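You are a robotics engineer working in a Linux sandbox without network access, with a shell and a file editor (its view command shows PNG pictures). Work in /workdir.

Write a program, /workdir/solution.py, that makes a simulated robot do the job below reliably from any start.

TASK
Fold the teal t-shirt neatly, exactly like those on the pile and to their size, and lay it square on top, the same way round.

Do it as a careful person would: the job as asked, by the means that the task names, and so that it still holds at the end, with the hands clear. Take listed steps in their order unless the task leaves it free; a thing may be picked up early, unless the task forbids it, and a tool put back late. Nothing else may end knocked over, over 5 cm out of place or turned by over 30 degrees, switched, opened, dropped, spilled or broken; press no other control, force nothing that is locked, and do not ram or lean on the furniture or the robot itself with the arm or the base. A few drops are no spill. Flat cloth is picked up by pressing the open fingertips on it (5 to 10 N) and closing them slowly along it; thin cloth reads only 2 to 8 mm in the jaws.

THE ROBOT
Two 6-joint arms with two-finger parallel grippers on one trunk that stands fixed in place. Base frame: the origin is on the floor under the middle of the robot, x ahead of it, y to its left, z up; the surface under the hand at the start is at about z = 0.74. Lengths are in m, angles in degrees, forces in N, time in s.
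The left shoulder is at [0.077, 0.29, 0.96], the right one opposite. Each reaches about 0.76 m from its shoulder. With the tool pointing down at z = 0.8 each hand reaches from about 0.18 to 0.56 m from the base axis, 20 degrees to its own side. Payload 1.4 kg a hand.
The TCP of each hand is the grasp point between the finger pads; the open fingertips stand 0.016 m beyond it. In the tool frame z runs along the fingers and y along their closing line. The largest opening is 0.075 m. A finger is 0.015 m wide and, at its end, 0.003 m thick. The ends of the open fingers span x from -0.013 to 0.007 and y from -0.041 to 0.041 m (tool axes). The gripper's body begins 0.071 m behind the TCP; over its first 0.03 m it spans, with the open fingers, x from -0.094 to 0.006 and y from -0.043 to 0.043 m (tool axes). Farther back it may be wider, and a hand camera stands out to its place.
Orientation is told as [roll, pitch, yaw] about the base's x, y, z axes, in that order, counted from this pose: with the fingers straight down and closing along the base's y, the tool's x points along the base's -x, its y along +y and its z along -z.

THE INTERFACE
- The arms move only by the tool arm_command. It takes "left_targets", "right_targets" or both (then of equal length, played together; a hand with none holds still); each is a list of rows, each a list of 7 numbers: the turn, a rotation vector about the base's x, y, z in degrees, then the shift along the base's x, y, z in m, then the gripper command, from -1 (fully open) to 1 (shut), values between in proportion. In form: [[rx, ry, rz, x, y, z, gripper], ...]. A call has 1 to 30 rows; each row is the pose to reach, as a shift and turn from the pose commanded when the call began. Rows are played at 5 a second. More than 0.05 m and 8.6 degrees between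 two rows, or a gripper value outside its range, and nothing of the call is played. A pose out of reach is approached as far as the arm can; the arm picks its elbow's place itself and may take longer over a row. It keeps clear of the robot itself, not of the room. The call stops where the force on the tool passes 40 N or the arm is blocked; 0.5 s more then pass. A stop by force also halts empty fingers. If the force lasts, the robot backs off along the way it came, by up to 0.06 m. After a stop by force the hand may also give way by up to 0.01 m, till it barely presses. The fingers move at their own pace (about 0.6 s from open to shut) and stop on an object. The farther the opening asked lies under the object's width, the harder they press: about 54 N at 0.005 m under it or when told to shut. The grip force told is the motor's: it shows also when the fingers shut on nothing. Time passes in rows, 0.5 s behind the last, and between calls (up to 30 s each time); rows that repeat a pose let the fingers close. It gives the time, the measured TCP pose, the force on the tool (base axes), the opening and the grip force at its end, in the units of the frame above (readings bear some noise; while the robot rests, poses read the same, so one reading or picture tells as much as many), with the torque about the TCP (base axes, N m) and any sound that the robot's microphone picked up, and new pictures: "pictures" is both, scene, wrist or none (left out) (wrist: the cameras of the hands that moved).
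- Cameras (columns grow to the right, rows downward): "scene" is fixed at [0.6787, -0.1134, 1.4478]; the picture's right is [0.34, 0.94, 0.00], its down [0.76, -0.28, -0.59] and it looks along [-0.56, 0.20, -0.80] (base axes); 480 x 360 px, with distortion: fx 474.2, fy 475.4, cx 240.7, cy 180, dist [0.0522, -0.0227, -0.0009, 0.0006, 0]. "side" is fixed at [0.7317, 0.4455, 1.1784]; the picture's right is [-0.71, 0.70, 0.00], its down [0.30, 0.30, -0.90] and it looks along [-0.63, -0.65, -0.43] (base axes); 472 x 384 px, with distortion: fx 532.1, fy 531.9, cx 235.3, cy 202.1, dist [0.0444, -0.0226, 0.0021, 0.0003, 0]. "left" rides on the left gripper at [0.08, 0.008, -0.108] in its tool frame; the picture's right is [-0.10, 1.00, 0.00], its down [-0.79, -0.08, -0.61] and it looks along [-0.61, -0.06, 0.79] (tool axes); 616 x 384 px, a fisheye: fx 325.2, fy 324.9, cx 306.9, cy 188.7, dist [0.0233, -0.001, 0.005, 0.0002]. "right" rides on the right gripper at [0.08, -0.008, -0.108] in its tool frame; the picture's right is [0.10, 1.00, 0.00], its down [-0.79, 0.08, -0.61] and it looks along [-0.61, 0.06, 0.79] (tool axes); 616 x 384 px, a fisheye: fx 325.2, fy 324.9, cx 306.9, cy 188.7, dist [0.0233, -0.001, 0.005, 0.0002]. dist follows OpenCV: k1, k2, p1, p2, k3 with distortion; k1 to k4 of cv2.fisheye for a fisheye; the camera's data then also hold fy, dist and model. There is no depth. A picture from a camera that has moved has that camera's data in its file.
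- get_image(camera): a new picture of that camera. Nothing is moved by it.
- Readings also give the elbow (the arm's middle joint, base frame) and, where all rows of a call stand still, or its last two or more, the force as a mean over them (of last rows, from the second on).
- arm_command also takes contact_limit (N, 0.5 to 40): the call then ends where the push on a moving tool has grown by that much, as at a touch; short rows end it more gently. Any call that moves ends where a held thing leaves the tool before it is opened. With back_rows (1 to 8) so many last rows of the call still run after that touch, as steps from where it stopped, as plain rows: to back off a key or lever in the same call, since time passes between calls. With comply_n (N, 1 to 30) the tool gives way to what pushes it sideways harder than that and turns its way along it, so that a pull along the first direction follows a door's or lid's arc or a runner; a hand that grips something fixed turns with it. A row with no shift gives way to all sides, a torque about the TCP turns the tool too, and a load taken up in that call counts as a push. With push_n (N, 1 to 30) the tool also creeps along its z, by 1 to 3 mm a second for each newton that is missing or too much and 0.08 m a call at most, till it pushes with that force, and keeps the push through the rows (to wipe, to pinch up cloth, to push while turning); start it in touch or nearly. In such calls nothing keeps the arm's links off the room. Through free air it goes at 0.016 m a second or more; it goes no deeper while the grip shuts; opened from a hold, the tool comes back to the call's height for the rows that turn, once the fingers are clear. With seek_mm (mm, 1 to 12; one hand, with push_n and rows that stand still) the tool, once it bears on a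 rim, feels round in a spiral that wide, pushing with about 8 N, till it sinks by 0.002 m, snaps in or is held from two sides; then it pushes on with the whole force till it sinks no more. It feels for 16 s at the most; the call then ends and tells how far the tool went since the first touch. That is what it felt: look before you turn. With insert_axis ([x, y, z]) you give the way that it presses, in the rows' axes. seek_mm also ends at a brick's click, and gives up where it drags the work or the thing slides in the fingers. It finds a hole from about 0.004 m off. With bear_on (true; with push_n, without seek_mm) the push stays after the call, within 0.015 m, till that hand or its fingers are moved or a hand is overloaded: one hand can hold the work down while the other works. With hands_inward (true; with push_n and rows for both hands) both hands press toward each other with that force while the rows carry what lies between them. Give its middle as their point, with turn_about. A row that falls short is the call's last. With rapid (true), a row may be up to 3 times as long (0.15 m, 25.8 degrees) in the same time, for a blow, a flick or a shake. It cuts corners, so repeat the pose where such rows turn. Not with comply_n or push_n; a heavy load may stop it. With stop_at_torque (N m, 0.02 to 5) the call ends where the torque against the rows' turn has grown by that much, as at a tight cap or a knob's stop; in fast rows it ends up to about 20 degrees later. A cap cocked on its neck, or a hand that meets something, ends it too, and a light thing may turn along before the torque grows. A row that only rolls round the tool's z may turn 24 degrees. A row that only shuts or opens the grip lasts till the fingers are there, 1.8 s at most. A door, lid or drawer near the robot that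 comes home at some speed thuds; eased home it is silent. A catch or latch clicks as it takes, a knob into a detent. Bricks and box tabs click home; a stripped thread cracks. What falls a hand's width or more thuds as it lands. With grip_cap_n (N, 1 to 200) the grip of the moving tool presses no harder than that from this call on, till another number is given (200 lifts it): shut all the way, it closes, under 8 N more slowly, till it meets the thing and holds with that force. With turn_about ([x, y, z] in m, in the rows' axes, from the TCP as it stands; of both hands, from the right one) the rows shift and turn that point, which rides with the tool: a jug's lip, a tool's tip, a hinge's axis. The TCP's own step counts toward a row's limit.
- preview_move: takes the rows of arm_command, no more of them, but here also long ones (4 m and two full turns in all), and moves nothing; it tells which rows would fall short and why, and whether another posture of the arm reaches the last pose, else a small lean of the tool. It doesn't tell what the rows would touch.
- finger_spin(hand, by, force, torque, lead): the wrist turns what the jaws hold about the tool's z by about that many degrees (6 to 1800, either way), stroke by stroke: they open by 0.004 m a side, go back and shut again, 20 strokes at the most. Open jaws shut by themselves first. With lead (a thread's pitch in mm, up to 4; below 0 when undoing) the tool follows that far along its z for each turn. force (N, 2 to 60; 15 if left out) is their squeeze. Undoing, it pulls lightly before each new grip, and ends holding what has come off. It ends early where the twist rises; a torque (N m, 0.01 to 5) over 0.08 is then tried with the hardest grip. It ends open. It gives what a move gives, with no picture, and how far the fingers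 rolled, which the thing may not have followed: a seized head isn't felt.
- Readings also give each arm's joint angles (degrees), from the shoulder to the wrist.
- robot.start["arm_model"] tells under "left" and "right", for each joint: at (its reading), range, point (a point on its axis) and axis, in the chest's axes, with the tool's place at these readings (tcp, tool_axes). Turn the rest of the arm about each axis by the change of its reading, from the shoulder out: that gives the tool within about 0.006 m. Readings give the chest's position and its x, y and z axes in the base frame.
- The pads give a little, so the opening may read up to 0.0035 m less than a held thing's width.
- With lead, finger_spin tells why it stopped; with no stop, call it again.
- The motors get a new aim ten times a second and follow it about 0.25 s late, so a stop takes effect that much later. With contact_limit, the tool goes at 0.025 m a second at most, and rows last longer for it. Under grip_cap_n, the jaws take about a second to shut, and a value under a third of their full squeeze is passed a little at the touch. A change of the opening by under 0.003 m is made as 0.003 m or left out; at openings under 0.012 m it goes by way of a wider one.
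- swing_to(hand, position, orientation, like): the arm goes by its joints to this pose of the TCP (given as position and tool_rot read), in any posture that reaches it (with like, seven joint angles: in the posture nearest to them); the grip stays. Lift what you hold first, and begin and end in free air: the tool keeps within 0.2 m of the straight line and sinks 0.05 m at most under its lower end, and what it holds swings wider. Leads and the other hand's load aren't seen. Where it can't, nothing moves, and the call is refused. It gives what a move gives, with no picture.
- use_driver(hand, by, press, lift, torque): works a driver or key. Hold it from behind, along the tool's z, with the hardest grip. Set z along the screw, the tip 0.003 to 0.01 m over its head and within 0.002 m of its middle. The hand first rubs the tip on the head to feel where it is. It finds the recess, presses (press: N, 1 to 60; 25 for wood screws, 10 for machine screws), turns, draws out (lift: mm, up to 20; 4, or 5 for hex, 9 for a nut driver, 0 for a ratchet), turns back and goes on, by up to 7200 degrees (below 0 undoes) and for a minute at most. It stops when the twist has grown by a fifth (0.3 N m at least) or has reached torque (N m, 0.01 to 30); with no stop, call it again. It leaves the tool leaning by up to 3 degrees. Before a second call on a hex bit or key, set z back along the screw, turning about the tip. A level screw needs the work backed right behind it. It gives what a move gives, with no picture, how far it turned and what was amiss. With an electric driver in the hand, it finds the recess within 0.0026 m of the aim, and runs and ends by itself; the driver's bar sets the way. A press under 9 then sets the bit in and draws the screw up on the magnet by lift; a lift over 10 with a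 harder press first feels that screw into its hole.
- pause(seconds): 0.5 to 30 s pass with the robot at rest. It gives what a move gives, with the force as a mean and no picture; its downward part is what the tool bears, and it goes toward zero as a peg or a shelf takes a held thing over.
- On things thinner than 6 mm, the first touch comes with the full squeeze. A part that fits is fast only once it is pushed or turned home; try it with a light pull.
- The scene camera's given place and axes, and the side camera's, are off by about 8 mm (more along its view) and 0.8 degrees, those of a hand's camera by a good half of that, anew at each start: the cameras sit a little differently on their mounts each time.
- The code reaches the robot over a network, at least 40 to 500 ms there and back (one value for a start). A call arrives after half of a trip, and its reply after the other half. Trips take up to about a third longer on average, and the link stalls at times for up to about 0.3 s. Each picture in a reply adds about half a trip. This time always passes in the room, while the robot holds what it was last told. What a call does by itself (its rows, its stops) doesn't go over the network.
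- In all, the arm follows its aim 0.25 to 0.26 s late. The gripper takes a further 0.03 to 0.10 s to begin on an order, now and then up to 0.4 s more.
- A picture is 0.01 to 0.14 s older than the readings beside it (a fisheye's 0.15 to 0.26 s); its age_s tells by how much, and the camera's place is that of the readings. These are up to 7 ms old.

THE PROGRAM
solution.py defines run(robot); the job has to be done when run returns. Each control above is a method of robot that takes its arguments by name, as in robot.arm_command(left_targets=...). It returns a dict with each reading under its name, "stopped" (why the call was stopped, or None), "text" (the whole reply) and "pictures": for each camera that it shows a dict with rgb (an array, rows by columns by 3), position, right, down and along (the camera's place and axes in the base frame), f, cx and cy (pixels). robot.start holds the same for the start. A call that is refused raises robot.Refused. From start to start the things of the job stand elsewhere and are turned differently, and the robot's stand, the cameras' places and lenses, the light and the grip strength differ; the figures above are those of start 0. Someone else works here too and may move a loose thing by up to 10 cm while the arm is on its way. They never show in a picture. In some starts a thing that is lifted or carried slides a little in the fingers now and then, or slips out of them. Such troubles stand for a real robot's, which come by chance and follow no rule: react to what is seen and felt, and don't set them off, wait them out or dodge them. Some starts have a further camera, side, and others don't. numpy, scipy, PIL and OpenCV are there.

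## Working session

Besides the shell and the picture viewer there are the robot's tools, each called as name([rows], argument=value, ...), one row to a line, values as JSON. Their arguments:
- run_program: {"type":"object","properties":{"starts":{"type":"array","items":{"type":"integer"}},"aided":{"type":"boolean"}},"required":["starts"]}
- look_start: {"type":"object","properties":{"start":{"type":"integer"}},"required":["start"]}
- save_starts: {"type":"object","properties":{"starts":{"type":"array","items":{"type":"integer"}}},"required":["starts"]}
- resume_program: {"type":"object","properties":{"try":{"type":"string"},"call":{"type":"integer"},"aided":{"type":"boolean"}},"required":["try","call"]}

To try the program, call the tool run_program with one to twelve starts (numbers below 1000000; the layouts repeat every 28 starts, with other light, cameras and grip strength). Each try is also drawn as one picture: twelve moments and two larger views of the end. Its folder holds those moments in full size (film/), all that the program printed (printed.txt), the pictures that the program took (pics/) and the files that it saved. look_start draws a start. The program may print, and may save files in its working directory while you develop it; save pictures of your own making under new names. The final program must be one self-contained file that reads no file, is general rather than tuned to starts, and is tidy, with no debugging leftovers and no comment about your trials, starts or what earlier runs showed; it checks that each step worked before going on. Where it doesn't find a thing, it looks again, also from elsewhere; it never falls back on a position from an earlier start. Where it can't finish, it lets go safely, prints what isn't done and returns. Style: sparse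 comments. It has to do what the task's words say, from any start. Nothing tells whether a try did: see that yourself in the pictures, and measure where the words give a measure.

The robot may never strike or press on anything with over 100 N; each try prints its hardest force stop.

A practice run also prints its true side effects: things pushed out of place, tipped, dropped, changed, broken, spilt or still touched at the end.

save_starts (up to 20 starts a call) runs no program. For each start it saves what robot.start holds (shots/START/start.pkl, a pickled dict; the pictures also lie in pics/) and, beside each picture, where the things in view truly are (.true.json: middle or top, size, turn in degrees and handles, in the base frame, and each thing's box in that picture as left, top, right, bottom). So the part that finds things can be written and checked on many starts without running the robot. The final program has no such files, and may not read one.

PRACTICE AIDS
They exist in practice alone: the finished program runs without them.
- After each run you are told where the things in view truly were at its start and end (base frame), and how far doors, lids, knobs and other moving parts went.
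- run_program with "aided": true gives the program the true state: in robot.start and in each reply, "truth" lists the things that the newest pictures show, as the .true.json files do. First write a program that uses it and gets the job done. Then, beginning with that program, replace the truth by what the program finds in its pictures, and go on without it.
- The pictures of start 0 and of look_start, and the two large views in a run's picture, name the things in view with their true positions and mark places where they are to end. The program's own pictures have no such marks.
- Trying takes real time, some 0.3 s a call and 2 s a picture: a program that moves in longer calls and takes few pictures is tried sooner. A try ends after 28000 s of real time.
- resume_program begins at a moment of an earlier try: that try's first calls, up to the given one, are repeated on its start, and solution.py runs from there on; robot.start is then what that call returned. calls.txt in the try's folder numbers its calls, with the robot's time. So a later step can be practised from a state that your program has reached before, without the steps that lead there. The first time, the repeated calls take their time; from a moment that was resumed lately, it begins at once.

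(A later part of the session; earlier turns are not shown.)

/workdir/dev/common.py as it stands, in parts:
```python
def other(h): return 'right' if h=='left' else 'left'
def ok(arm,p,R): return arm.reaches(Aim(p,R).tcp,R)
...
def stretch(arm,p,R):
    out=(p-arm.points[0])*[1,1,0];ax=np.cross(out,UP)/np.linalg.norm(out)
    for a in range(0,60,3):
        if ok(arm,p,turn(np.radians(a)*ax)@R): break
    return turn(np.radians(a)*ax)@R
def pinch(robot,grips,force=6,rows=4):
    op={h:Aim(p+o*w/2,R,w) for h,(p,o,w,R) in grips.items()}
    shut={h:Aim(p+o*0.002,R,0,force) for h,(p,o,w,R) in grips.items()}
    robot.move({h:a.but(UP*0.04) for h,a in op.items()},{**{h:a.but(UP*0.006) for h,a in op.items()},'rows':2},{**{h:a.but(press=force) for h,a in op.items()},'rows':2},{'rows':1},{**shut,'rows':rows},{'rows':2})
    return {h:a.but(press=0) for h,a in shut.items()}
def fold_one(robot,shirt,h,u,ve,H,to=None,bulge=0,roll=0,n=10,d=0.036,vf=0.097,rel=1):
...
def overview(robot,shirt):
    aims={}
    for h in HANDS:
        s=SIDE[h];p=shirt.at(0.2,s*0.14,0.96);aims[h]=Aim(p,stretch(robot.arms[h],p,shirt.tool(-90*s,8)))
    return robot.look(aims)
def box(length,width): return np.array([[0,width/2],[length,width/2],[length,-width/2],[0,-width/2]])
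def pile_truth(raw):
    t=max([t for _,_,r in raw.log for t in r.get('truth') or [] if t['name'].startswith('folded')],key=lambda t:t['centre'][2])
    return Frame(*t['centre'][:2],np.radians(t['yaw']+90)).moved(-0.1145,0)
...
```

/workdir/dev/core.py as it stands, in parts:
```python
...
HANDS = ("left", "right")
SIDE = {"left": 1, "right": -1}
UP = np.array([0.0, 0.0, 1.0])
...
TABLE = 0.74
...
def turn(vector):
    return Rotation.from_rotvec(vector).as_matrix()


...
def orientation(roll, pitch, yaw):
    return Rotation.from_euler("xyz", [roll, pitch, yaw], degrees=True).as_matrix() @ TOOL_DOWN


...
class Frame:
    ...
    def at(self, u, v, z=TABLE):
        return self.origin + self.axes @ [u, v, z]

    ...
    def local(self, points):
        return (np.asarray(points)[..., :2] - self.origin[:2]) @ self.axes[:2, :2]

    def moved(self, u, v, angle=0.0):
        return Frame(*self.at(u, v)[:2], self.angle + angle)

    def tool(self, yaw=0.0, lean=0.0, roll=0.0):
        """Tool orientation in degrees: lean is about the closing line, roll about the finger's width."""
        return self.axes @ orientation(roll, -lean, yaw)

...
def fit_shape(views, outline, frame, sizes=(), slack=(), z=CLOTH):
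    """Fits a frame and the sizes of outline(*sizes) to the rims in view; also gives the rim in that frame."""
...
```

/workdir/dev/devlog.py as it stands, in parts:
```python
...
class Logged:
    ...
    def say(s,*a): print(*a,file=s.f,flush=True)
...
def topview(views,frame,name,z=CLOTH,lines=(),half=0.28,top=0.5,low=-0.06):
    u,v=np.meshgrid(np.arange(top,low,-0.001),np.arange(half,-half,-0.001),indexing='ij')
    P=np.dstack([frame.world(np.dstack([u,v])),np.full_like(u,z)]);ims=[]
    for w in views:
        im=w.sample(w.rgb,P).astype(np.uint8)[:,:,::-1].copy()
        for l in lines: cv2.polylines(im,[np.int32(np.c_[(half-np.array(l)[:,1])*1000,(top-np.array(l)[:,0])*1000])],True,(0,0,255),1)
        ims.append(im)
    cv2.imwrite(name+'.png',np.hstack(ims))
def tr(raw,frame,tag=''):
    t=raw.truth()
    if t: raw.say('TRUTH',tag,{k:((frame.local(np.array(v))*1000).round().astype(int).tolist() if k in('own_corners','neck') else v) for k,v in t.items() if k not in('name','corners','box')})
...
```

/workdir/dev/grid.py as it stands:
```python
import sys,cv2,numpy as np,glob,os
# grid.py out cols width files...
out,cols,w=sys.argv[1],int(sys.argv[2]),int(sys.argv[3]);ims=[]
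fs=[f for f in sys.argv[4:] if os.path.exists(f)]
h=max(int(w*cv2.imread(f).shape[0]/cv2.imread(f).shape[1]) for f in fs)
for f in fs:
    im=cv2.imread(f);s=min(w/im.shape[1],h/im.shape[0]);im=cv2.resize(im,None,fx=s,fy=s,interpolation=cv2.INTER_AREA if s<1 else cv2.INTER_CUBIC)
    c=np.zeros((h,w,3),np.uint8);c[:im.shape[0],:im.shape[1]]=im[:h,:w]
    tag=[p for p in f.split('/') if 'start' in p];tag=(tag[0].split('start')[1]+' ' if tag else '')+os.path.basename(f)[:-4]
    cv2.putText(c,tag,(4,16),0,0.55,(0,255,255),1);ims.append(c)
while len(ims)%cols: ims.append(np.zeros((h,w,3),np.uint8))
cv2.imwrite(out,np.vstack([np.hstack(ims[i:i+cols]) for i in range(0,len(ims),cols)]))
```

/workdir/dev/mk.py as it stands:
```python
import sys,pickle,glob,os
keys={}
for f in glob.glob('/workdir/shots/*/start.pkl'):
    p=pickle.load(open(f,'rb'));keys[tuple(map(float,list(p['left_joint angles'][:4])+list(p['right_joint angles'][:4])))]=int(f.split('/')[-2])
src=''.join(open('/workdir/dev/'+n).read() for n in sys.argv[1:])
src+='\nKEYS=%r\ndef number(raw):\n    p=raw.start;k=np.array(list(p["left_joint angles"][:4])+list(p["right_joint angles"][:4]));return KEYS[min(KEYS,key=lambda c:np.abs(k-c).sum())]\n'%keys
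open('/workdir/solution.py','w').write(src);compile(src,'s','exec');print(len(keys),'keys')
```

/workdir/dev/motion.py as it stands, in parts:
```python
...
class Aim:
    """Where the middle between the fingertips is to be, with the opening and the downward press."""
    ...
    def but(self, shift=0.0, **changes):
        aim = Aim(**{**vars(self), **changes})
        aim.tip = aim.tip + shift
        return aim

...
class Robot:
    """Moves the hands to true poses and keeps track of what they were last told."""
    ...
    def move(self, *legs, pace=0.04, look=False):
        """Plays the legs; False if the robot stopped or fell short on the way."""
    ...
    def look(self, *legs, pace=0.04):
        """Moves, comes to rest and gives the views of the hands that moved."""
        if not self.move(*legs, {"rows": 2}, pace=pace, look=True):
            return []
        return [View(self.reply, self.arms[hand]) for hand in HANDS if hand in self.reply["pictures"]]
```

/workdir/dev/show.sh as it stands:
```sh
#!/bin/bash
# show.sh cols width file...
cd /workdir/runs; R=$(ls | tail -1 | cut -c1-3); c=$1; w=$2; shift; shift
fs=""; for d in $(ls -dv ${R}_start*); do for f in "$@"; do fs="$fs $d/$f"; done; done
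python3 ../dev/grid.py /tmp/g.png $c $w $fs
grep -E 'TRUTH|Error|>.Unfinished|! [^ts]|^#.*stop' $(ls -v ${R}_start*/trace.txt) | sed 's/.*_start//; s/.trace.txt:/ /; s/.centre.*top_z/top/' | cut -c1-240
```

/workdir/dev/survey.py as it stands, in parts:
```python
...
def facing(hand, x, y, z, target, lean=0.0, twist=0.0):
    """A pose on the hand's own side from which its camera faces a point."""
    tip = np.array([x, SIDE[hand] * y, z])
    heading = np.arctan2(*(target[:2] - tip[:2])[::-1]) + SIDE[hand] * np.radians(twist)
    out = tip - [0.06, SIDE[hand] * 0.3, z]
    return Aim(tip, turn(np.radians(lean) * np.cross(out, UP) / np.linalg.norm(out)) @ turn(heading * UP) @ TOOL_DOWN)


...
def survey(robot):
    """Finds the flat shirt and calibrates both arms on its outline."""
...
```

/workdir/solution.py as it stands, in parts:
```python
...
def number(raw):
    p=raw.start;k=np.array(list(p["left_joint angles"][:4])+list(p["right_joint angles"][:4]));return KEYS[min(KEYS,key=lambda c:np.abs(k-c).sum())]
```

View /tmp/g.png

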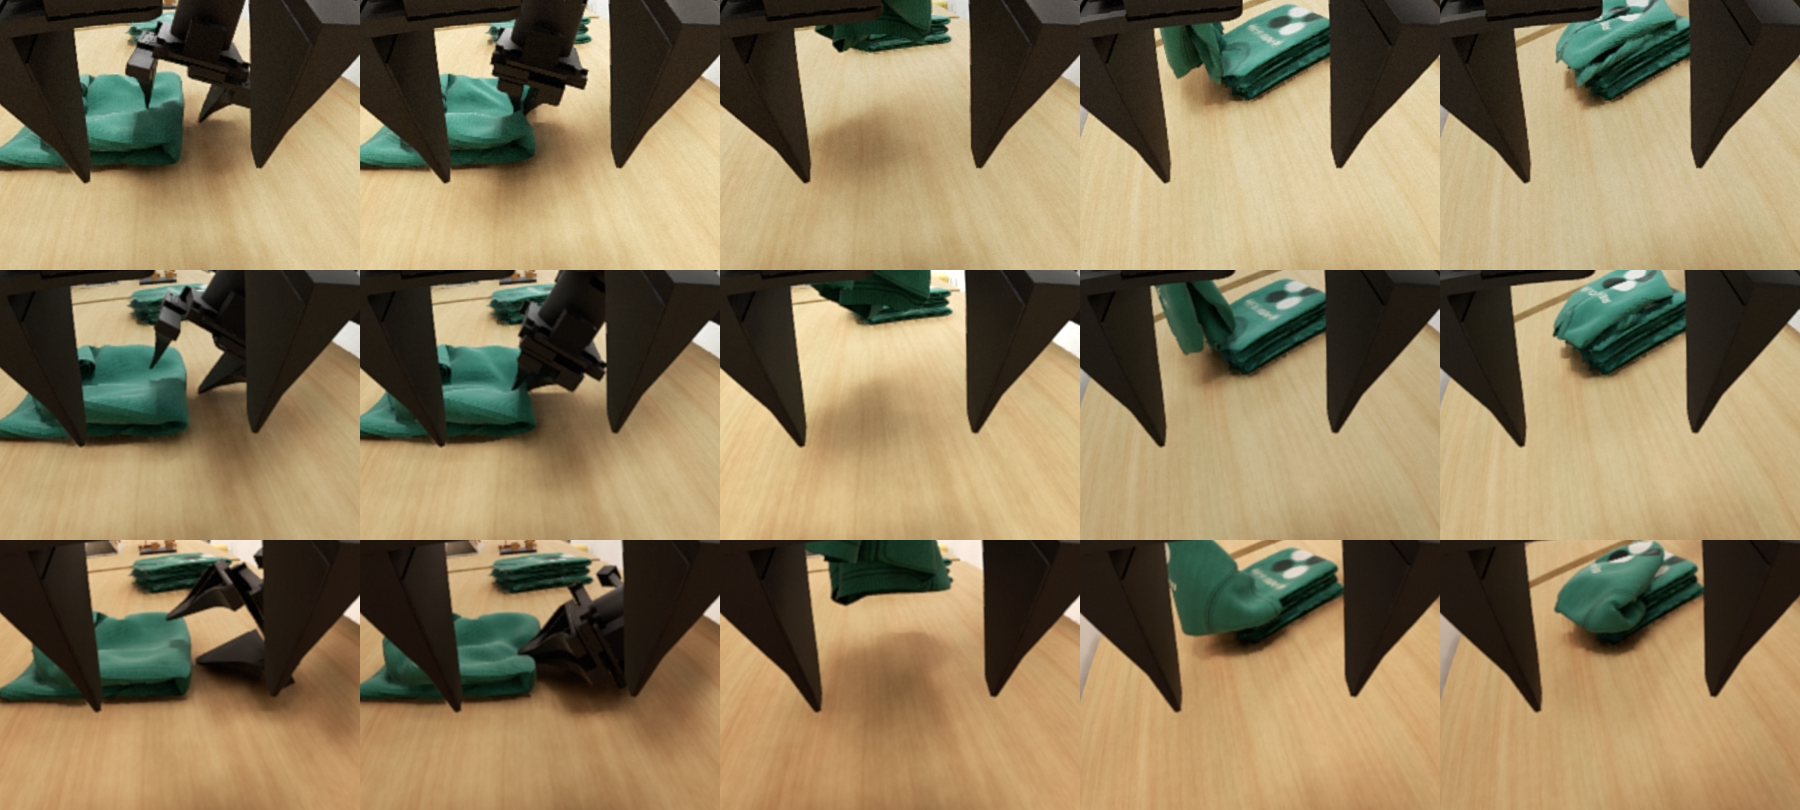

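View /workdir/runs/014_start101/film.png

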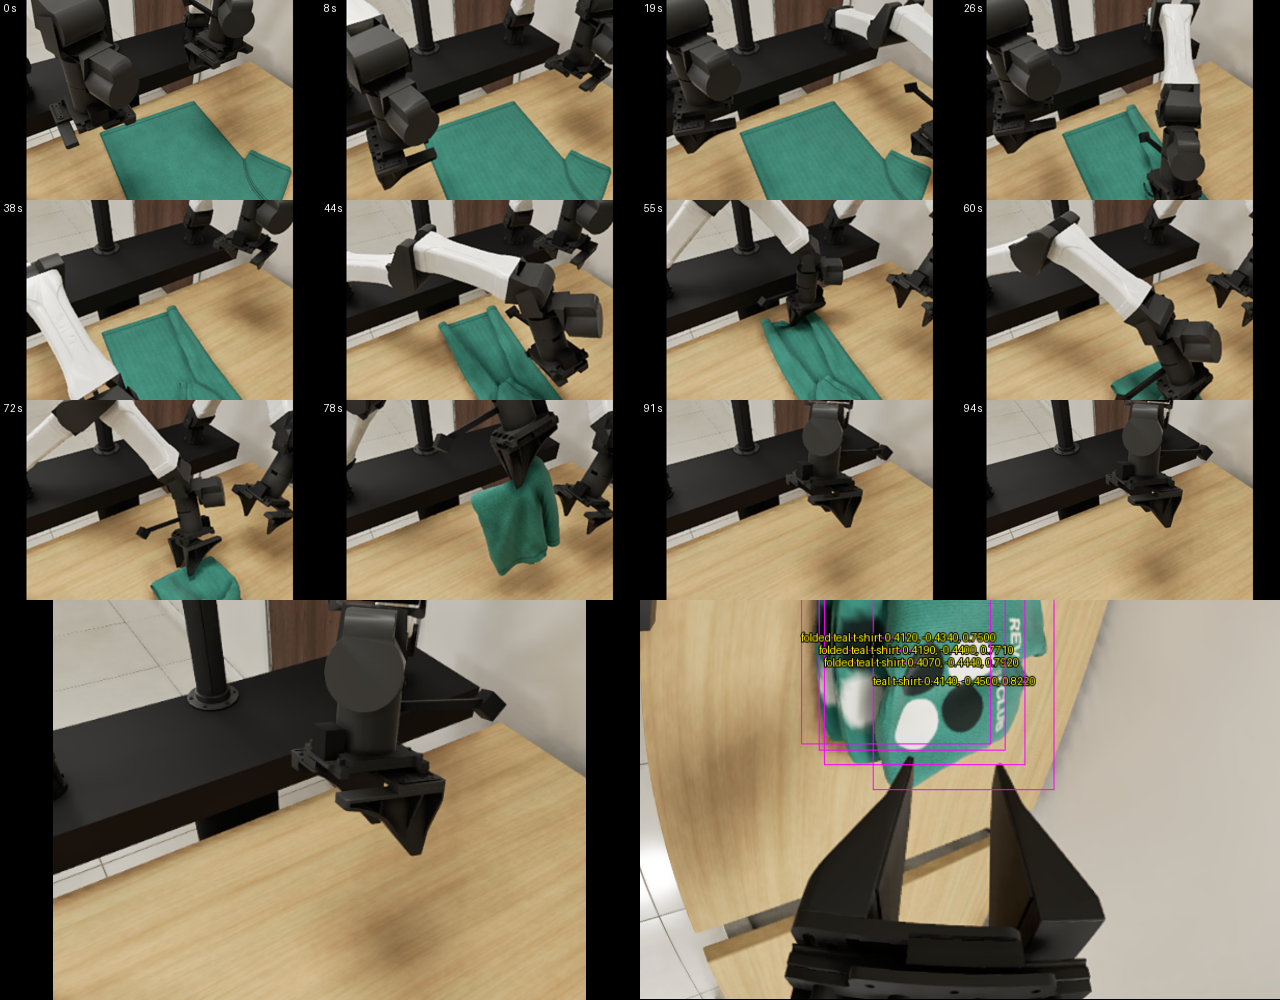

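```bash
cd /workdir/dev; cat >> common.py <<'E'
def tilt_for(arm,p,R,axis,top=60):
    for a in range(0,top,3):
        if ok(arm,p,turn(np.radians(a)*axis)@R): break
    return a
def half_fold2(robot,strip,H,lean=30,v=0.068,end=0.415,d=0.04,sweep=0.035,zend=0.025):
    U=strip.axes[:,0];V=strip.axes[:,1]
    R={h:strip.tool(-90*SIDE[h],lean) for h in HANDS};p={h:strip.at(d,SIDE[h]*v,TABLE+0.001+0.005*np.sin(np.radians(lean))) for h in HANDS}
    robot.move({h:Aim(p[h]+UP*0.08-U*0.02,R[h],d+0.01) for h in HANDS})
    pinch(robot,{h:(p[h],-U,d+0.01,R[h]) for h in HANDS})
    u1=end-d;fw=max(tilt_for(robot.arms[h],strip.at(u1+sweep,SIDE[h]*v,TABLE+0.05),R[h],-V) for h in HANDS);legs=[];n=14
    robot.robot.say('fw',fw)
    for t in np.linspace(0,1,n+1)[1:]:
        k=(1-np.cos(t*np.pi))/2*0.5+t*0.5;b=np.sin(t*np.pi)**0.7 if t<1 else 0
        legs.append({h:Aim(strip.at(d+k*(u1-d),SIDE[h]*v,TABLE+0.002+H*b+zend*min(1,t*3)),turn(-V*np.radians(fw)*k**2)@R[h],0) for h in HANDS})
    robot.move(*legs,pace=0.048)
    e=legs[-1]
    robot.move({**{h:a.but(U*0.008,opening=0.02) for h,a in e.items()},'rows':2},{**{h:a.but(U*sweep,opening=0.02) for h,a in e.items()},'rows':3},{h:a.but(U*(sweep-0.03)+UP*0.06+V*SIDE[h]*0.02,opening=0.02) for h,a in e.items()})
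def sides(robot,shirt,hem):
    for i,h in enumerate(HANDS):
        robot.move({other(h):facing(other(h),0.33,0.27,0.93,shirt.at(0.2,0))})
        if hem: fold_one(robot,shirt,h,0.05,0.1665,0.02,to=hem,rel=2)
        fold_one(robot,shirt,h,0.325,0.254,0.035,vf=0.094,rel=2)
E
cat > e8.py <<'E'
def experiment(raw):
    hem,H,lean,v={45:(None,0.07,30,0.068),73:(None,0.12,36,0.075),101:((0.068,0.068),0.07,30,0.068),129:((0.068,0.068),0.12,36,0.075),157:((0.075,0.058),0.10,24,0.07),185:((0.06,0.075),0.15,30,0.06)}[number(raw)]
    robot=Robot(raw);shirt=survey(robot)
    sides(robot,shirt,hem)
    views=overview(robot,shirt);tr(raw,shirt)
    strip,size,_=fit_shape(views,box,shirt,(0.43,0.189),(0.03,0.03),TABLE+0.008);raw.say('strip',shirt.local(strip.origin),strip.angle-shirt.angle,size)
    topview(views,strip,'strip',z=TABLE+0.012,lines=[box(0.44,0.189)],half=0.15,top=0.48,low=-0.03)
    half_fold2(robot,strip,H,lean,v)
    views=overview(robot,shirt.moved(0.05,0));tr(raw,strip)
    pack,size,_=fit_shape(views,box,strip.moved(0.21,0),(0.22,0.189),(0.03,0.03),TABLE+0.014);raw.say('TRUTH pack',strip.local(pack.origin),pack.angle-strip.angle,size)
    topview(views,pack,'top',z=TABLE+0.015,lines=[box(0.229,0.189)],half=0.15,top=0.37,low=-0.14)
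E
python3 mk.py core.py motion.py survey.py devlog.py common.py e8.py
```

```text
40 keys
```

run_program(starts=[45,73,101,129,157,185], aided=true)

```text
start 45: the program ran to its end; ended at 63 s after 21 calls; force stops 0; side effects: none; picture: runs/015_start45/film.png
truly, at the start (base frame, m): teal t-shirt middle [0.448, 0.002, 0.742], its own corners (two of the hem, then the upper outer ends) [[0.203, -0.143, 0.742], [0.232, 0.189, 0.742], [0.585, 0.243, 0.743], [0.54, -0.259, 0.743]], the middle of its top edge [0.65, -0.016, 0.742], 100% lying open; folded teal t-shirt middle [0.407, -0.444, 0.792], turned -76.0 degrees; folded teal t-shirt middle [0.419, -0.44, 0.771], turned -75.0 degrees; folded teal t-shirt middle [0.412, -0.434, 0.75], turned -77.0 degrees
truly, at the end (base frame, m): teal t-shirt middle [0.542, -0.012, 0.752], its own corners (two of the hem, then the upper outer ends) [[0.635, -0.096, 0.772], [0.644, 0.052, 0.771], [0.554, -0.03, 0.754], [0.567, 0.033, 0.753]], the middle of its top edge [0.647, -0.02, 0.742], 27% lying open; folded teal t-shirt middle [0.407, -0.444, 0.792], turned -76.0 degrees; folded teal t-shirt middle [0.419, -0.44, 0.771], turned -75.0 degrees; folded teal t-shirt middle [0.412, -0.434, 0.75], turned -77.0 degrees

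start 73: the program ran to its end; ended at 59 s after 21 calls; force stops 0; side effects: none; picture: runs/015_start73/film.png
truly, at the start (base frame, m): teal t-shirt middle [0.448, 0.002, 0.742], its own corners (two of the hem, then the upper outer ends) [[0.203, -0.143, 0.742], [0.232, 0.189, 0.742], [0.585, 0.243, 0.743], [0.54, -0.259, 0.743]], the middle of its top edge [0.65, -0.016, 0.742], 100% lying open; folded teal t-shirt middle [0.407, -0.444, 0.792], turned -76.0 degrees; folded teal t-shirt middle [0.419, -0.44, 0.771], turned -75.0 degrees; folded teal t-shirt middle [0.412, -0.434, 0.75], turned -77.0 degrees
truly, at the end (base frame, m): teal t-shirt middle [0.545, -0.012, 0.752], its own corners (two of the hem, then the upper outer ends) [[0.653, -0.094, 0.759], [0.661, 0.043, 0.763], [0.549, -0.041, 0.753], [0.561, 0.036, 0.753]], the middle of its top edge [0.646, -0.02, 0.742], 27% lying open; folded teal t-shirt middle [0.407, -0.444, 0.792], turned -76.0 degrees; folded teal t-shirt middle [0.419, -0.44, 0.771], turned -75.0 degrees; folded teal t-shirt middle [0.412, -0.434, 0.75], turned -77.0 degrees

start 101: the program ran to its end; ended at 83 s after 29 calls; force stops 0; side effects: none; picture: runs/015_start101/film.png
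truly, at the start (base frame, m): teal t-shirt middle [0.448, 0.002, 0.742], its own corners (two of the hem, then the upper outer ends) [[0.203, -0.143, 0.742], [0.232, 0.189, 0.742], [0.585, 0.243, 0.743], [0.54, -0.259, 0.743]], the middle of its top edge [0.65, -0.016, 0.742], 100% lying open; folded teal t-shirt middle [0.407, -0.444, 0.792], turned -76.0 degrees; folded teal t-shirt middle [0.419, -0.44, 0.771], turned -75.0 degrees; folded teal t-shirt middle [0.412, -0.434, 0.75], turned -77.0 degrees
truly, at the end (base frame, m): teal t-shirt middle [0.517, -0.012, 0.754], its own corners (two of the hem, then the upper outer ends) [[0.594, -0.022, 0.757], [0.558, 0.015, 0.753], [0.554, -0.036, 0.75], [0.543, 0.058, 0.755]], the middle of its top edge [0.642, -0.009, 0.742], 27% lying open; folded teal t-shirt middle [0.407, -0.444, 0.792], turned -76.0 degrees; folded teal t-shirt middle [0.419, -0.44, 0.771], turned -75.0 degrees; folded teal t-shirt middle [0.412, -0.434, 0.75], turned -77.0 degrees

start 129: the program ran to its end; ended at 79 s after 29 calls; force stops 0; side effects: none; picture: runs/015_start129/film.png
truly, at the start (base frame, m): teal t-shirt middle [0.448, 0.002, 0.742], its own corners (two of the hem, then the upper outer ends) [[0.203, -0.143, 0.742], [0.232, 0.189, 0.742], [0.585, 0.243, 0.743], [0.54, -0.259, 0.743]], the middle of its top edge [0.65, -0.016, 0.742], 100% lying open; folded teal t-shirt middle [0.407, -0.444, 0.792], turned -76.0 degrees; folded teal t-shirt middle [0.419, -0.44, 0.771], turned -75.0 degrees; folded teal t-shirt middle [0.412, -0.434, 0.75], turned -77.0 degrees
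truly, at the end (base frame, m): teal t-shirt middle [0.434, -0.003, 0.747], its own corners (two of the hem, then the upper outer ends) [[0.228, -0.015, 0.75], [0.244, 0.021, 0.755], [0.527, -0.048, 0.755], [0.536, 0.041, 0.757]], the middle of its top edge [0.633, -0.017, 0.742], 52% lying open; folded teal t-shirt middle [0.407, -0.444, 0.792], turned -76.0 degrees; folded teal t-shirt middle [0.419, -0.44, 0.771], turned -75.0 degrees; folded teal t-shirt middle [0.412, -0.434, 0.75], turned -77.0 degrees

start 157: the program ran to its end; ended at 89 s after 29 calls; force stops 0; side effects: none; picture: runs/015_start157/film.png
truly, at the start (base frame, m): teal t-shirt middle [0.448, 0.002, 0.742], its own corners (two of the hem, then the upper outer ends) [[0.203, -0.143, 0.742], [0.232, 0.189, 0.742], [0.585, 0.243, 0.743], [0.54, -0.259, 0.743]], the middle of its top edge [0.65, -0.016, 0.742], 100% lying open; folded teal t-shirt middle [0.407, -0.444, 0.792], turned -76.0 degrees; folded teal t-shirt middle [0.419, -0.44, 0.771], turned -75.0 degrees; folded teal t-shirt middle [0.412, -0.434, 0.75], turned -77.0 degrees
truly, at the end (base frame, m): teal t-shirt middle [0.441, -0.006, 0.748], its own corners (two of the hem, then the upper outer ends) [[0.205, -0.066, 0.747], [0.263, 0.017, 0.753], [0.536, -0.044, 0.759], [0.557, 0.028, 0.756]], the middle of its top edge [0.638, -0.021, 0.742], 53% lying open; folded teal t-shirt middle [0.407, -0.444, 0.792], turned -76.0 degrees; folded teal t-shirt middle [0.419, -0.44, 0.771], turned -75.0 degrees; folded teal t-shirt middle [0.412, -0.434, 0.75], turned -77.0 degrees

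start 185: the program ran to its end; ended at 81 s after 29 calls; force stops 0; side effects: none; picture: runs/015_start185/film.png
truly, at the start (base frame, m): teal t-shirt middle [0.448, 0.002, 0.742], its own corners (two of the hem, then the upper outer ends) [[0.203, -0.143, 0.742], [0.232, 0.189, 0.742], [0.585, 0.243, 0.743], [0.54, -0.259, 0.743]], the middle of its top edge [0.65, -0.016, 0.742], 100% lying open; folded teal t-shirt middle [0.407, -0.444, 0.792], turned -76.0 degrees; folded teal t-shirt middle [0.419, -0.44, 0.771], turned -75.0 degrees; folded teal t-shirt middle [0.412, -0.434, 0.75], turned -77.0 degrees
truly, at the end (base frame, m): teal t-shirt middle [0.432, -0.025, 0.745], its own corners (two of the hem, then the upper outer ends) [[0.232, -0.026, 0.756], [0.242, 0.043, 0.754], [0.527, -0.057, 0.757], [0.516, -0.251, 0.741]], the middle of its top edge [0.633, -0.018, 0.742], 72% lying open; folded teal t-shirt middle [0.407, -0.444, 0.792], turned -76.0 degrees; folded teal t-shirt middle [0.419, -0.44, 0.771], turned -75.0 degrees; folded teal t-shirt middle [0.412, -0.434, 0.75], turned -77.0 degrees
         ~~~~~~~~~^^^^^^^^^^^^^^^^^^^^^^^^^^^^^^^^^^^^^^^^^^^^^^^^^^^^^^^^^^^^^^^^^^^^
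  File "solution.py", line 268, in fit_shape
    points, reach = (np.concatenate(part) for part in zip(*(v.rim_at(z) for v in views)))
    ^^^^^^^^^^^^^
ValueError: not enough values to unpack (expected 2, got 0)
```

```bash
/workdir/dev/show.sh 4 480 strip.png top.png
```

```text
45 TRUTH  {top': 0.766, 'own_corners': [[14, -85], [20, 89], [349, -20], [349, 42]], 'lies_open': 0.55, 'neck': [441, -4]}
45 TRUTH  {top': 0.782, 'own_corners': [[425, -74], [420, 74], [338, -16], [345, 48]], 'lies_open': 0.27, 'neck': [430, 3]}
45 TRUTH pack [0.2228 0.0084] -0.010836462443374995 [0.1993 0.2   ]
73 TRUTH  {top': 0.767, 'own_corners': [[15, -68], [23, 87], [347, -28], [348, 48]], 'lies_open': 0.54, 'neck': [442, 0]}
73 TRUTH  {top': 0.78, 'own_corners': [[443, -70], [437, 68], [334, -28], [338, 50]], 'lies_open': 0.27, 'neck': [429, 3]}
73 TRUTH pack [ 0.2254 -0.0004] -0.0037463505922298718 [0.1984 0.1882]
101 TRUTH  {top': 0.777, 'own_corners': [[39, -17], [44, 10], [336, -29], [334, 66]], 'lies_open': 0.49, 'neck': [426, -4]}
101       ! right hand out of reach, approached as far as the arm can: row 5 (row 5: the arm would meet the robot's body; short by 0.006 m and 1.0 degrees)
101 TRUTH  {top': 0.793, 'own_corners': [[389, -9], [350, 25], [350, -26], [331, 66]], 'lies_open': 0.27, 'neck': [436, 8]}
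101 TRUTH pack [ 0.2109 -0.019 ] 0.13759553291230017 [0.2168 0.1723]
129 TRUTH  {top': 0.774, 'own_corners': [[33, -26], [52, -1], [324, -41], [329, 48]], 'lies_open': 0.51, 'neck': [426, -4]}
129       ! right hand out of reach, approached as far as the arm can: row 5 (row 5: the arm would meet the robot's body; short by 0.005 m and 1.0 degrees)
129 TRUTH  {top': 0.77, 'own_corners': [[24, -31], [37, 6], [325, -35], [325, 55]], 'lies_open': 0.52, 'neck': [428, 7]}
129 TRUTH pack [ 0.1586 -0.0029] 0.027757072026463617 [0.2577 0.1792]
157       ! right hand out of reach, approached as far as the arm can: row 8 (row 8: the arm would meet the robot's body; short by 0.005 m and 0.0 degrees)
157 TRUTH  {top': 0.772, 'own_corners': [[2, -88], [53, 0], [330, -37], [345, 37]], 'lies_open': 0.53, 'neck': [430, -5]}
157       ! right hand out of reach, approached as far as the arm can: row 3 (row 3: the arm would meet the robot's body; short by 0.01 m and 0.0 degrees)
157 TRUTH  {top': 0.772, 'own_corners': [[7, -86], [55, 4], [334, -25], [346, 49]], 'lies_open': 0.53, 'neck': [432, 9]}
157 TRUTH pack [ 0.162  -0.0005] -0.004266714126563084 [0.2596 0.1837]
185       ! right hand out of reach, approached as far as the arm can: row 8 (row 8: the arm would meet the robot's body; short by 0.004 m and 0.0 degrees)
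185 TRUTH  {top': 0.773, 'own_corners': [[25, -45], [29, 25], [322, -51], [327, -245]], 'lies_open': 0.72, 'neck': [424, -3]}
185       ! right hand out of reach, approached as far as the arm can: row 2 (row 2: the arm would meet the robot's body; short by 0.016 m and 0.0 degrees)
185       ! left hand out of reach, approached as far as the arm can: row 5 (row 5: joint 4 at its end (1 is at the shoulder); short by 0.005 m and 1.0 degrees)
185 TRUTH  {top': 0.773, 'own_corners': [[32, -28], [34, 42], [328, -28], [337, -223]], 'lies_open': 0.72, 'neck': [430, 21]}
185     pack,size,_=fit_shape(views,box,strip.moved(0.21,0),(0.22,0.189),(0.03,0.03),TABLE+0.014);raw.say('TRUTH pack',strip.local(pack.origin),pack.angle-strip.angle,size)
185 ValueError: not enough values to unpack (expected 2, got 0)
```

View /tmp/g.png

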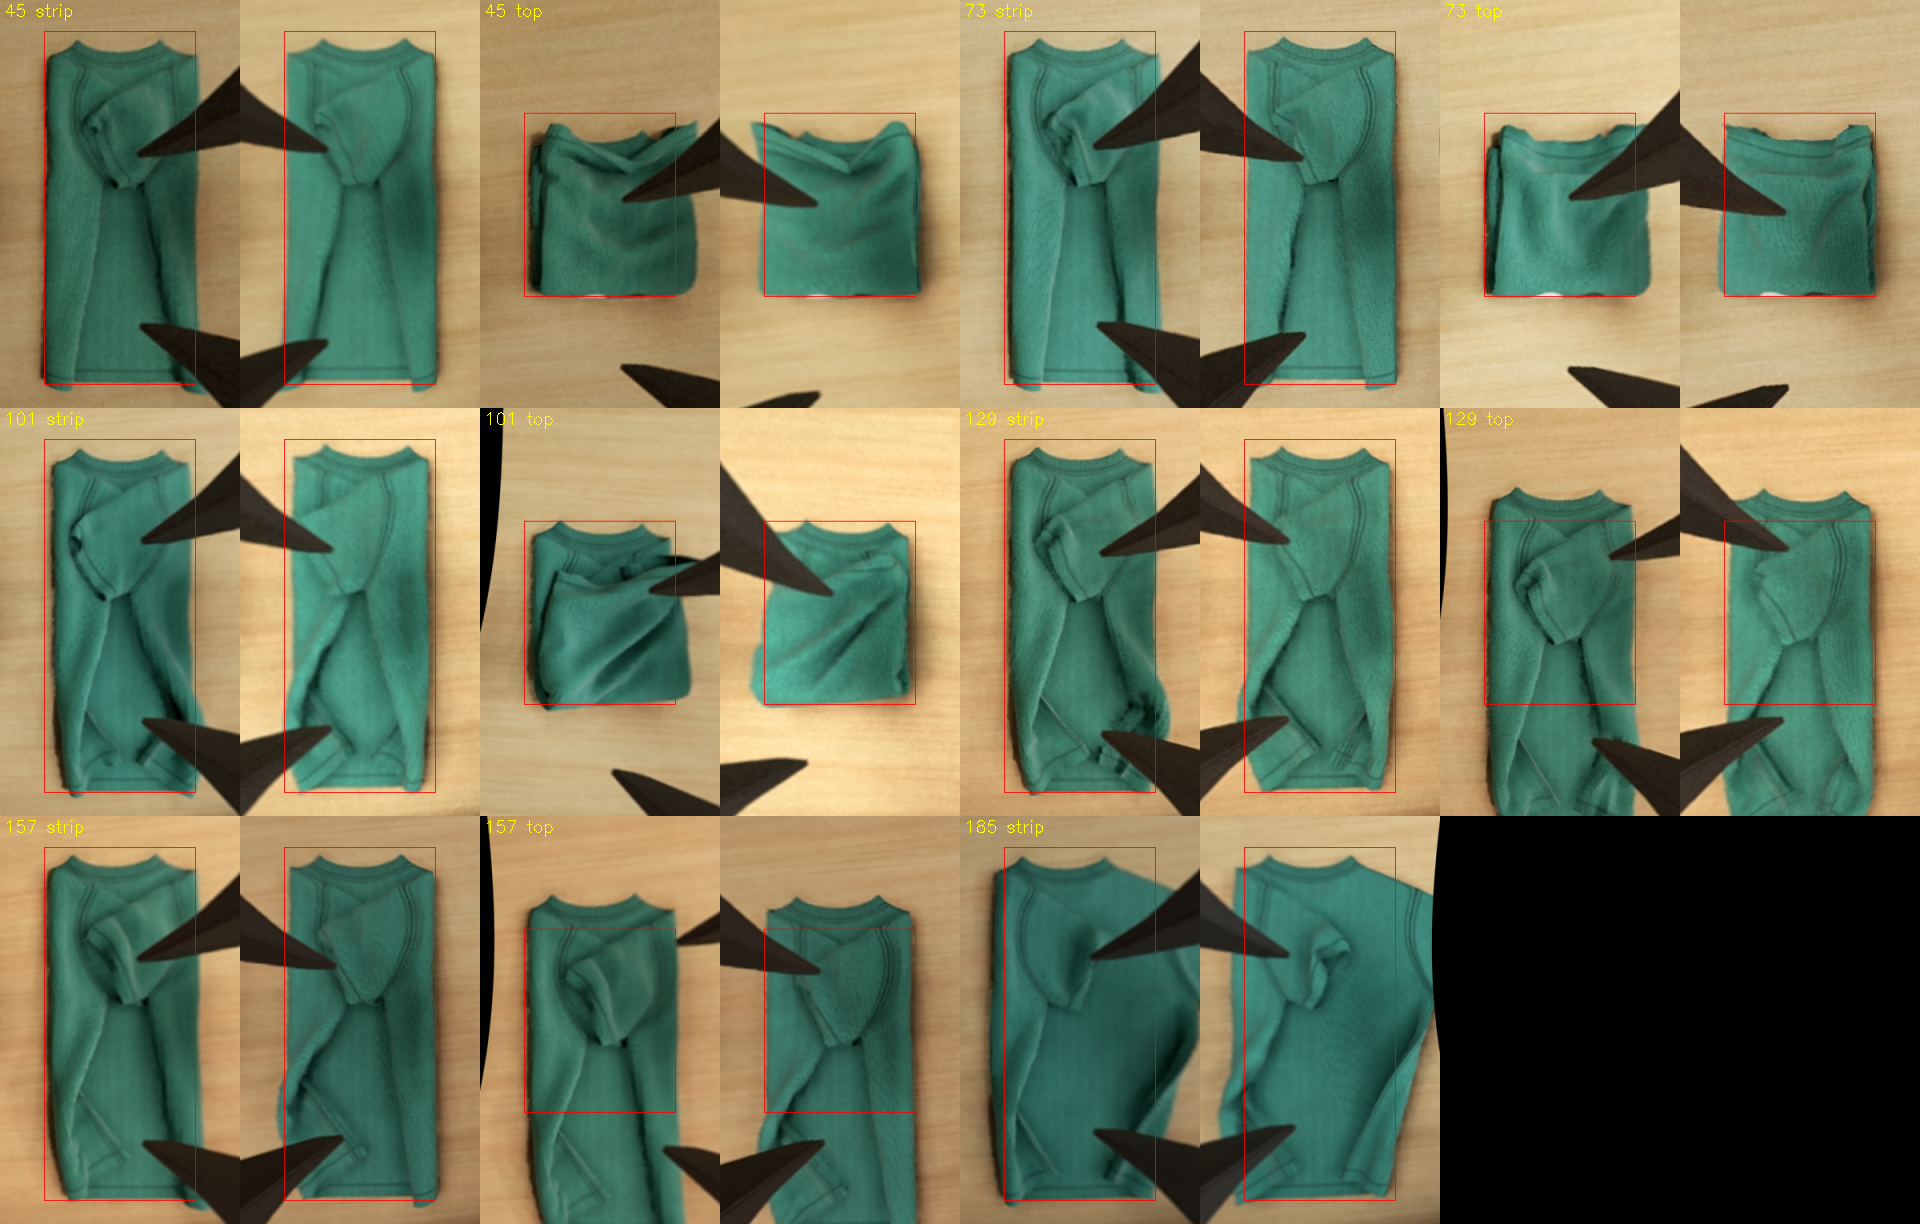

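```bash
cd /workdir/dev; cat >> common.py <<'E'
def snapu(robot,h,name):
    r=robot.robot.get_image(camera=h);cv2.imwrite(name+'.png',r['pictures'][h]['rgb'][::-1,::-1,::-1][70:,108:508])
def eye(robot,h,p,target,lean):
    p=np.array(p);R=turn(np.arctan2(*(target-p)[1::-1])*UP)@orientation(0,-lean,0);return Aim(p,stretch(robot.arms[h],p,R))
def pick(robot,pack,rho,w=0.06,push=-0.003,yaw=90,deep=0.8):
    h='right';U=pack.axes[:,0];R=turn(-np.radians(rho)*pack.axes[:,1])@pack.tool(yaw);c=U*np.cos(np.radians(rho))+UP*np.sin(np.radians(rho))
    low=lambda u,w,z=0,press=0:Aim(pack.at(u,0,TABLE+0.002+z)+c*w/2,R,w,press)
    robot.move({h:low(-0.02,w,0.07)},{h:low(-0.015,w,0.008),'rows':3},{h:low(-0.015,w,0,3),'rows':2},{h:low(push,w,0,3),'rows':2},{'rows':1})
    a=low(push+w*np.cos(np.radians(rho))*deep,0,0,3)
    robot.move({h:a,'rows':5},{'rows':2})
    return a
def make_pack(robot):
    raw=robot.robot;shirt=survey(robot)
    sides(robot,shirt,None)
    views=overview(robot,shirt)
    strip,size,_=fit_shape(views,box,shirt,(0.43,0.189),(0.03,0.03),TABLE+0.008)
    half_fold2(robot,strip,0.12,36,0.075,end=0.375)
    views=overview(robot,shirt.moved(0.05,0));tr(raw,strip)
    pack,size,_=fit_shape(views,box,strip.moved(0.21,0),(0.22,0.189),(0.03,0.03),TABLE+0.014);raw.say('TRUTH pack',strip.local(pack.origin),pack.angle-strip.angle,size)
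    topview(views,pack,'top',z=TABLE+0.015,lines=[box(0.229,0.189)],half=0.15,top=0.29,low=-0.06)
    return pack
def result(robot,pile):
    h='right';views=[]
    for u,v,yaw in ((0.0,0.0,0),(0.11,-0.09,90)):
        p=pile.at(u,v,1.04);views+=robot.look({h:Aim(p,stretch(robot.arms[h],p,pile.tool(yaw)))})
    tr(robot.robot,pile);topview(views,pile,'end',z=0.825,lines=[box(0.229,0.189)],half=0.16,top=0.3,low=-0.07)
E
cat > e9.py <<'E'
def experiment(raw):
    N=number(raw);L=0.2
    A=[(0.24,L+0.04,10),(0.24,L+0.01,10),(0.19,L-0.02,15),(0.11,0.11,25),(0.05,0.05,35),(0.005,0.02,40)]
    B=[(0.30,L+0.04,10),(0.28,L,10),(0.21,0.12,25),(0.14,0.06,40),(0.07,0.035,50),(0.005,0.02,50)]
    C=[(0.25,L+0.04,0),(0.24,L+0.01,0),(0.17,L-0.02,0),(0.08,0.12,0),(0.02,0.06,0),(0.0,0.02,0)]
    rho,deep,path,pace={45:(20,0.8,A,0.03),73:(35,0.8,B,0.03),101:(20,0.5,C,0.03),129:(35,0.5,A,0.049),157:(10,0.9,B,0.049),185:(35,1.0,A,0.02)}[N]
    robot=Robot(raw);pack=make_pack(robot);pile=pile_truth(raw);h='right'
    robot.move({'left':eye(robot,'left',pack.at(0.03,0.24,0.9),pack.at(0.05,0),40)})
    a=pick(robot,pack,rho,deep=deep);snapu(robot,'left','b1')
    P=lambda u,z,r:{h:Aim(pack.at(u,0,TABLE+z),stretch(robot.arms[h],pack.at(u,0,TABLE+z),turn(-np.radians(r)*pack.axes[:,1])@pack.tool(90)),0)}
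    robot.move({h:a.but(UP*0.03,press=0),'rows':2},P(0.04,0.12,rho/2));snapu(robot,'left','b2')
    robot.move(P(0.07,0.2,0),{**P(0.05,0.31,0),'left':eye(robot,'left',pack.at(0.03,0.24,1.0),pack.at(0.05,0),45)});snapu(robot,'left','b3')
    mid=pile.at(0.05,0.05,TABLE+0.33);R=lambda yaw:stretch(robot.arms[h],mid,pile.tool(yaw))
    robot.move({h:Aim(mid,R(0),0),'left':eye(robot,'left',[0.42,-0.12,0.97],pile.at(0.12,0),40)},{h:Aim(mid,R(-90),0)},pace=0.03)
    Z=0.802;legs=[]
    for u,z,lean in path:
        p=pile.at(u,0,Z+z);legs.append({h:Aim(p,stretch(robot.arms[h],p,turn(-np.radians(lean)*pile.axes[:,1])@pile.tool(-90)),0)})
    robot.move(*legs[:1],pace=0.03);snapu(robot,'left','c1')
    if pace<0.04: robot.move(*legs[1:4],pace=pace);snapu(robot,'left','c2');robot.move(*legs[4:],pace=pace)
    else: snapu(robot,'left','c2');robot.move(*legs[1:],pace=pace)
    snapu(robot,'left','c3')
    a=legs[-1][h];U=pile.axes[:,0]
    robot.move({h:a.but(opening=0.035),'rows':2},{h:a.but(-U*0.04+UP*0.02,opening=0.035),'rows':3},{h:a.but(-U*0.04+UP*0.12,opening=0.035)});snapu(robot,'left','c4')
    result(robot,pile)
E
python3 mk.py core.py motion.py survey.py devlog.py common.py e9.py
```

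```text
40 keys
```

run_program(starts=[45,73,101,129,157,185], aided=true)

```text
start 45: the program ran to its end; ended at 103 s after 39 calls; force stops 0; side effects: none; picture: runs/016_start45/film.png
truly, at the start (base frame, m): teal t-shirt middle [0.448, 0.002, 0.742], its own corners (two of the hem, then the upper outer ends) [[0.203, -0.143, 0.742], [0.232, 0.189, 0.742], [0.585, 0.243, 0.743], [0.54, -0.259, 0.743]], the middle of its top edge [0.65, -0.016, 0.742], 100% lying open; folded teal t-shirt middle [0.407, -0.444, 0.792], turned -76.0 degrees; folded teal t-shirt middle [0.419, -0.44, 0.771], turned -75.0 degrees; folded teal t-shirt middle [0.412, -0.434, 0.75], turned -77.0 degrees
truly, at the end (base frame, m): teal t-shirt middle [0.4, -0.446, 0.819], its own corners (two of the hem, then the upper outer ends) [[0.485, -0.378, 0.804], [0.469, -0.514, 0.813], [0.433, -0.401, 0.836], [0.435, -0.355, 0.803]], the middle of its top edge [0.511, -0.427, 0.804], 28% lying open; folded teal t-shirt middle [0.407, -0.444, 0.792], turned -76.0 degrees; folded teal t-shirt middle [0.419, -0.44, 0.771], turned -75.0 degrees; folded teal t-shirt middle [0.412, -0.434, 0.75], turned -77.0 degrees
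hand].append((self.joints_for(hand, aim, near), aim))
                       ~~~~~~~~~~~~~~~^^^^^^^^^^^^^^^^^
  File "solution.py", line 393, in joints_for
    raise Unfinished(f"the {hand} hand cannot reach {aim.tip.round(2)}")
<run_path>.Unfinished: the right hand cannot reach [ 0.42 -0.53  1.04]

start 73: the program ran to its end; ended at 92 s after 39 calls; force stops 0; side effects: none; picture: runs/016_start73/film.png
truly, at the start (base frame, m): teal t-shirt middle [0.448, 0.002, 0.742], its own corners (two of the hem, then the upper outer ends) [[0.203, -0.143, 0.742], [0.232, 0.189, 0.742], [0.585, 0.243, 0.743], [0.54, -0.259, 0.743]], the middle of its top edge [0.65, -0.016, 0.742], 100% lying open; folded teal t-shirt middle [0.407, -0.444, 0.792], turned -76.0 degrees; folded teal t-shirt middle [0.419, -0.44, 0.771], turned -75.0 degrees; folded teal t-shirt middle [0.412, -0.434, 0.75], turned -77.0 degrees
truly, at the end (base frame, m): teal t-shirt middle [0.417, -0.447, 0.823], its own corners (two of the hem, then the upper outer ends) [[0.506, -0.385, 0.804], [0.456, -0.457, 0.804], [0.471, -0.391, 0.816], [0.49, -0.453, 0.807]], the middle of its top edge [0.52, -0.452, 0.806], 24% lying open; folded teal t-shirt middle [0.407, -0.444, 0.792], turned -76.0 degrees; folded teal t-shirt middle [0.419, -0.44, 0.771], turned -75.0 degrees; folded teal t-shirt middle [0.412, -0.434, 0.75], turned -77.0 degrees
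hand].append((self.joints_for(hand, aim, near), aim))
                       ~~~~~~~~~~~~~~~^^^^^^^^^^^^^^^^^
  File "solution.py", line 393, in joints_for
    raise Unfinished(f"the {hand} hand cannot reach {aim.tip.round(2)}")
<run_path>.Unfinished: the right hand cannot reach [ 0.42 -0.53  1.04]

start 101: the program ran to its end; ended at 96 s after 39 calls; force stops 0; side effects: none; picture: runs/016_start101/film.png
truly, at the start (base frame, m): teal t-shirt middle [0.448, 0.002, 0.742], its own corners (two of the hem, then the upper outer ends) [[0.203, -0.143, 0.742], [0.232, 0.189, 0.742], [0.585, 0.243, 0.743], [0.54, -0.259, 0.743]], the middle of its top edge [0.65, -0.016, 0.742], 100% lying open; folded teal t-shirt middle [0.407, -0.444, 0.792], turned -76.0 degrees; folded teal t-shirt middle [0.419, -0.44, 0.771], turned -75.0 degrees; folded teal t-shirt middle [0.412, -0.434, 0.75], turned -77.0 degrees
truly, at the end (base frame, m): teal t-shirt middle [0.407, -0.442, 0.823], its own corners (two of the hem, then the upper outer ends) [[0.467, -0.399, 0.804], [0.457, -0.438, 0.804], [0.459, -0.395, 0.822], [0.476, -0.45, 0.803]], the middle of its top edge [0.518, -0.461, 0.807], 24% lying open; folded teal t-shirt middle [0.407, -0.444, 0.792], turned -76.0 degrees; folded teal t-shirt middle [0.419, -0.44, 0.771], turned -75.0 degrees; folded teal t-shirt middle [0.412, -0.434, 0.75], turned -77.0 degrees
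hand].append((self.joints_for(hand, aim, near), aim))
                       ~~~~~~~~~~~~~~~^^^^^^^^^^^^^^^^^
  File "solution.py", line 393, in joints_for
    raise Unfinished(f"the {hand} hand cannot reach {aim.tip.round(2)}")
<run_path>.Unfinished: the right hand cannot reach [ 0.42 -0.53  1.04]

start 129: the program ran to its end; ended at 89 s after 38 calls; force stops 0; side effects: none; picture: runs/016_start129/film.png
truly, at the start (base frame, m): teal t-shirt middle [0.448, 0.002, 0.742], its own corners (two of the hem, then the upper outer ends) [[0.203, -0.143, 0.742], [0.232, 0.189, 0.742], [0.585, 0.243, 0.743], [0.54, -0.259, 0.743]], the middle of its top edge [0.65, -0.016, 0.742], 100% lying open; folded teal t-shirt middle [0.407, -0.444, 0.792], turned -76.0 degrees; folded teal t-shirt middle [0.419, -0.44, 0.771], turned -75.0 degrees; folded teal t-shirt middle [0.412, -0.434, 0.75], turned -77.0 degrees
truly, at the end (base frame, m): teal t-shirt middle [0.396, -0.454, 0.82], its own corners (two of the hem, then the upper outer ends) [[0.459, -0.385, 0.804], [0.466, -0.444, 0.814], [0.435, -0.406, 0.829], [0.433, -0.501, 0.825]], the middle of its top edge [0.518, -0.456, 0.812], 28% lying open; folded teal t-shirt middle [0.407, -0.444, 0.792], turned -76.0 degrees; folded teal t-shirt middle [0.419, -0.44, 0.771], turned -75.0 degrees; folded teal t-shirt middle [0.412, -0.434, 0.75], turned -77.0 degrees
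hand].append((self.joints_for(hand, aim, near), aim))
                       ~~~~~~~~~~~~~~~^^^^^^^^^^^^^^^^^
  File "solution.py", line 393, in joints_for
    raise Unfinished(f"the {hand} hand cannot reach {aim.tip.round(2)}")
<run_path>.Unfinished: the right hand cannot reach [ 0.42 -0.53  1.04]

start 157: the program ran to its end; ended at 105 s after 38 calls; force stops 0; side effects: none; picture: runs/016_start157/film.png
truly, at the start (base frame, m): teal t-shirt middle [0.448, 0.002, 0.742], its own corners (two of the hem, then the upper outer ends) [[0.203, -0.143, 0.742], [0.232, 0.189, 0.742], [0.585, 0.243, 0.743], [0.54, -0.259, 0.743]], the middle of its top edge [0.65, -0.016, 0.742], 100% lying open; folded teal t-shirt middle [0.407, -0.444, 0.792], turned -76.0 degrees; folded teal t-shirt middle [0.419, -0.44, 0.771], turned -75.0 degrees; folded teal t-shirt middle [0.412, -0.434, 0.75], turned -77.0 degrees
truly, at the end (base frame, m): teal t-shirt middle [0.378, -0.459, 0.82], its own corners (two of the hem, then the upper outer ends) [[0.47, -0.376, 0.808], [0.444, -0.485, 0.812], [0.41, -0.421, 0.822], [0.426, -0.5, 0.823]], the middle of its top edge [0.495, -0.43, 0.821], 26% lying open; folded teal t-shirt middle [0.407, -0.444, 0.792], turned -76.0 degrees; folded teal t-shirt middle [0.419, -0.44, 0.771], turned -75.0 degrees; folded teal t-shirt middle [0.412, -0.434, 0.75], turned -77.0 degrees
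hand].append((self.joints_for(hand, aim, near), aim))
                       ~~~~~~~~~~~~~~~^^^^^^^^^^^^^^^^^
  File "solution.py", line 393, in joints_for
    raise Unfinished(f"the {hand} hand cannot reach {aim.tip.round(2)}")
<run_path>.Unfinished: the right hand cannot reach [ 0.42 -0.53  1.04]

start 185: the program ran to its end; ended at 95 s after 39 calls; force stops 1, the hardest at 40 N; side effects: none; picture: runs/016_start185/film.png
truly, at the start (base frame, m): teal t-shirt middle [0.448, 0.002, 0.742], its own corners (two of the hem, then the upper outer ends) [[0.203, -0.143, 0.742], [0.232, 0.189, 0.742], [0.585, 0.243, 0.743], [0.54, -0.259, 0.743]], the middle of its top edge [0.65, -0.016, 0.742], 100% lying open; folded teal t-shirt middle [0.407, -0.444, 0.792], turned -76.0 degrees; folded teal t-shirt middle [0.419, -0.44, 0.771], turned -75.0 degrees; folded teal t-shirt middle [0.412, -0.434, 0.75], turned -77.0 degrees
truly, at the end (base frame, m): teal t-shirt middle [0.418, -0.451, 0.821], its own corners (two of the hem, then the upper outer ends) [[0.461, -0.373, 0.817], [0.486, -0.488, 0.807], [0.496, -0.456, 0.803], [0.475, -0.448, 0.803]], the middle of its top edge [0.52, -0.479, 0.818], 28% lying open; folded teal t-shirt middle [0.407, -0.444, 0.792], turned -76.0 degrees; folded teal t-shirt middle [0.419, -0.44, 0.771], turned -75.0 degrees; folded teal t-shirt middle [0.412, -0.434, 0.75], turned -77.0 degrees
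hand].append((self.joints_for(hand, aim, near), aim))
                       ~~~~~~~~~~~~~~~^^^^^^^^^^^^^^^^^
  File "solution.py", line 393, in joints_for
    raise Unfinished(f"the {hand} hand cannot reach {aim.tip.round(2)}")
<run_path>.Unfinished: the right hand cannot reach [ 0.42 -0.53  1.04]
```

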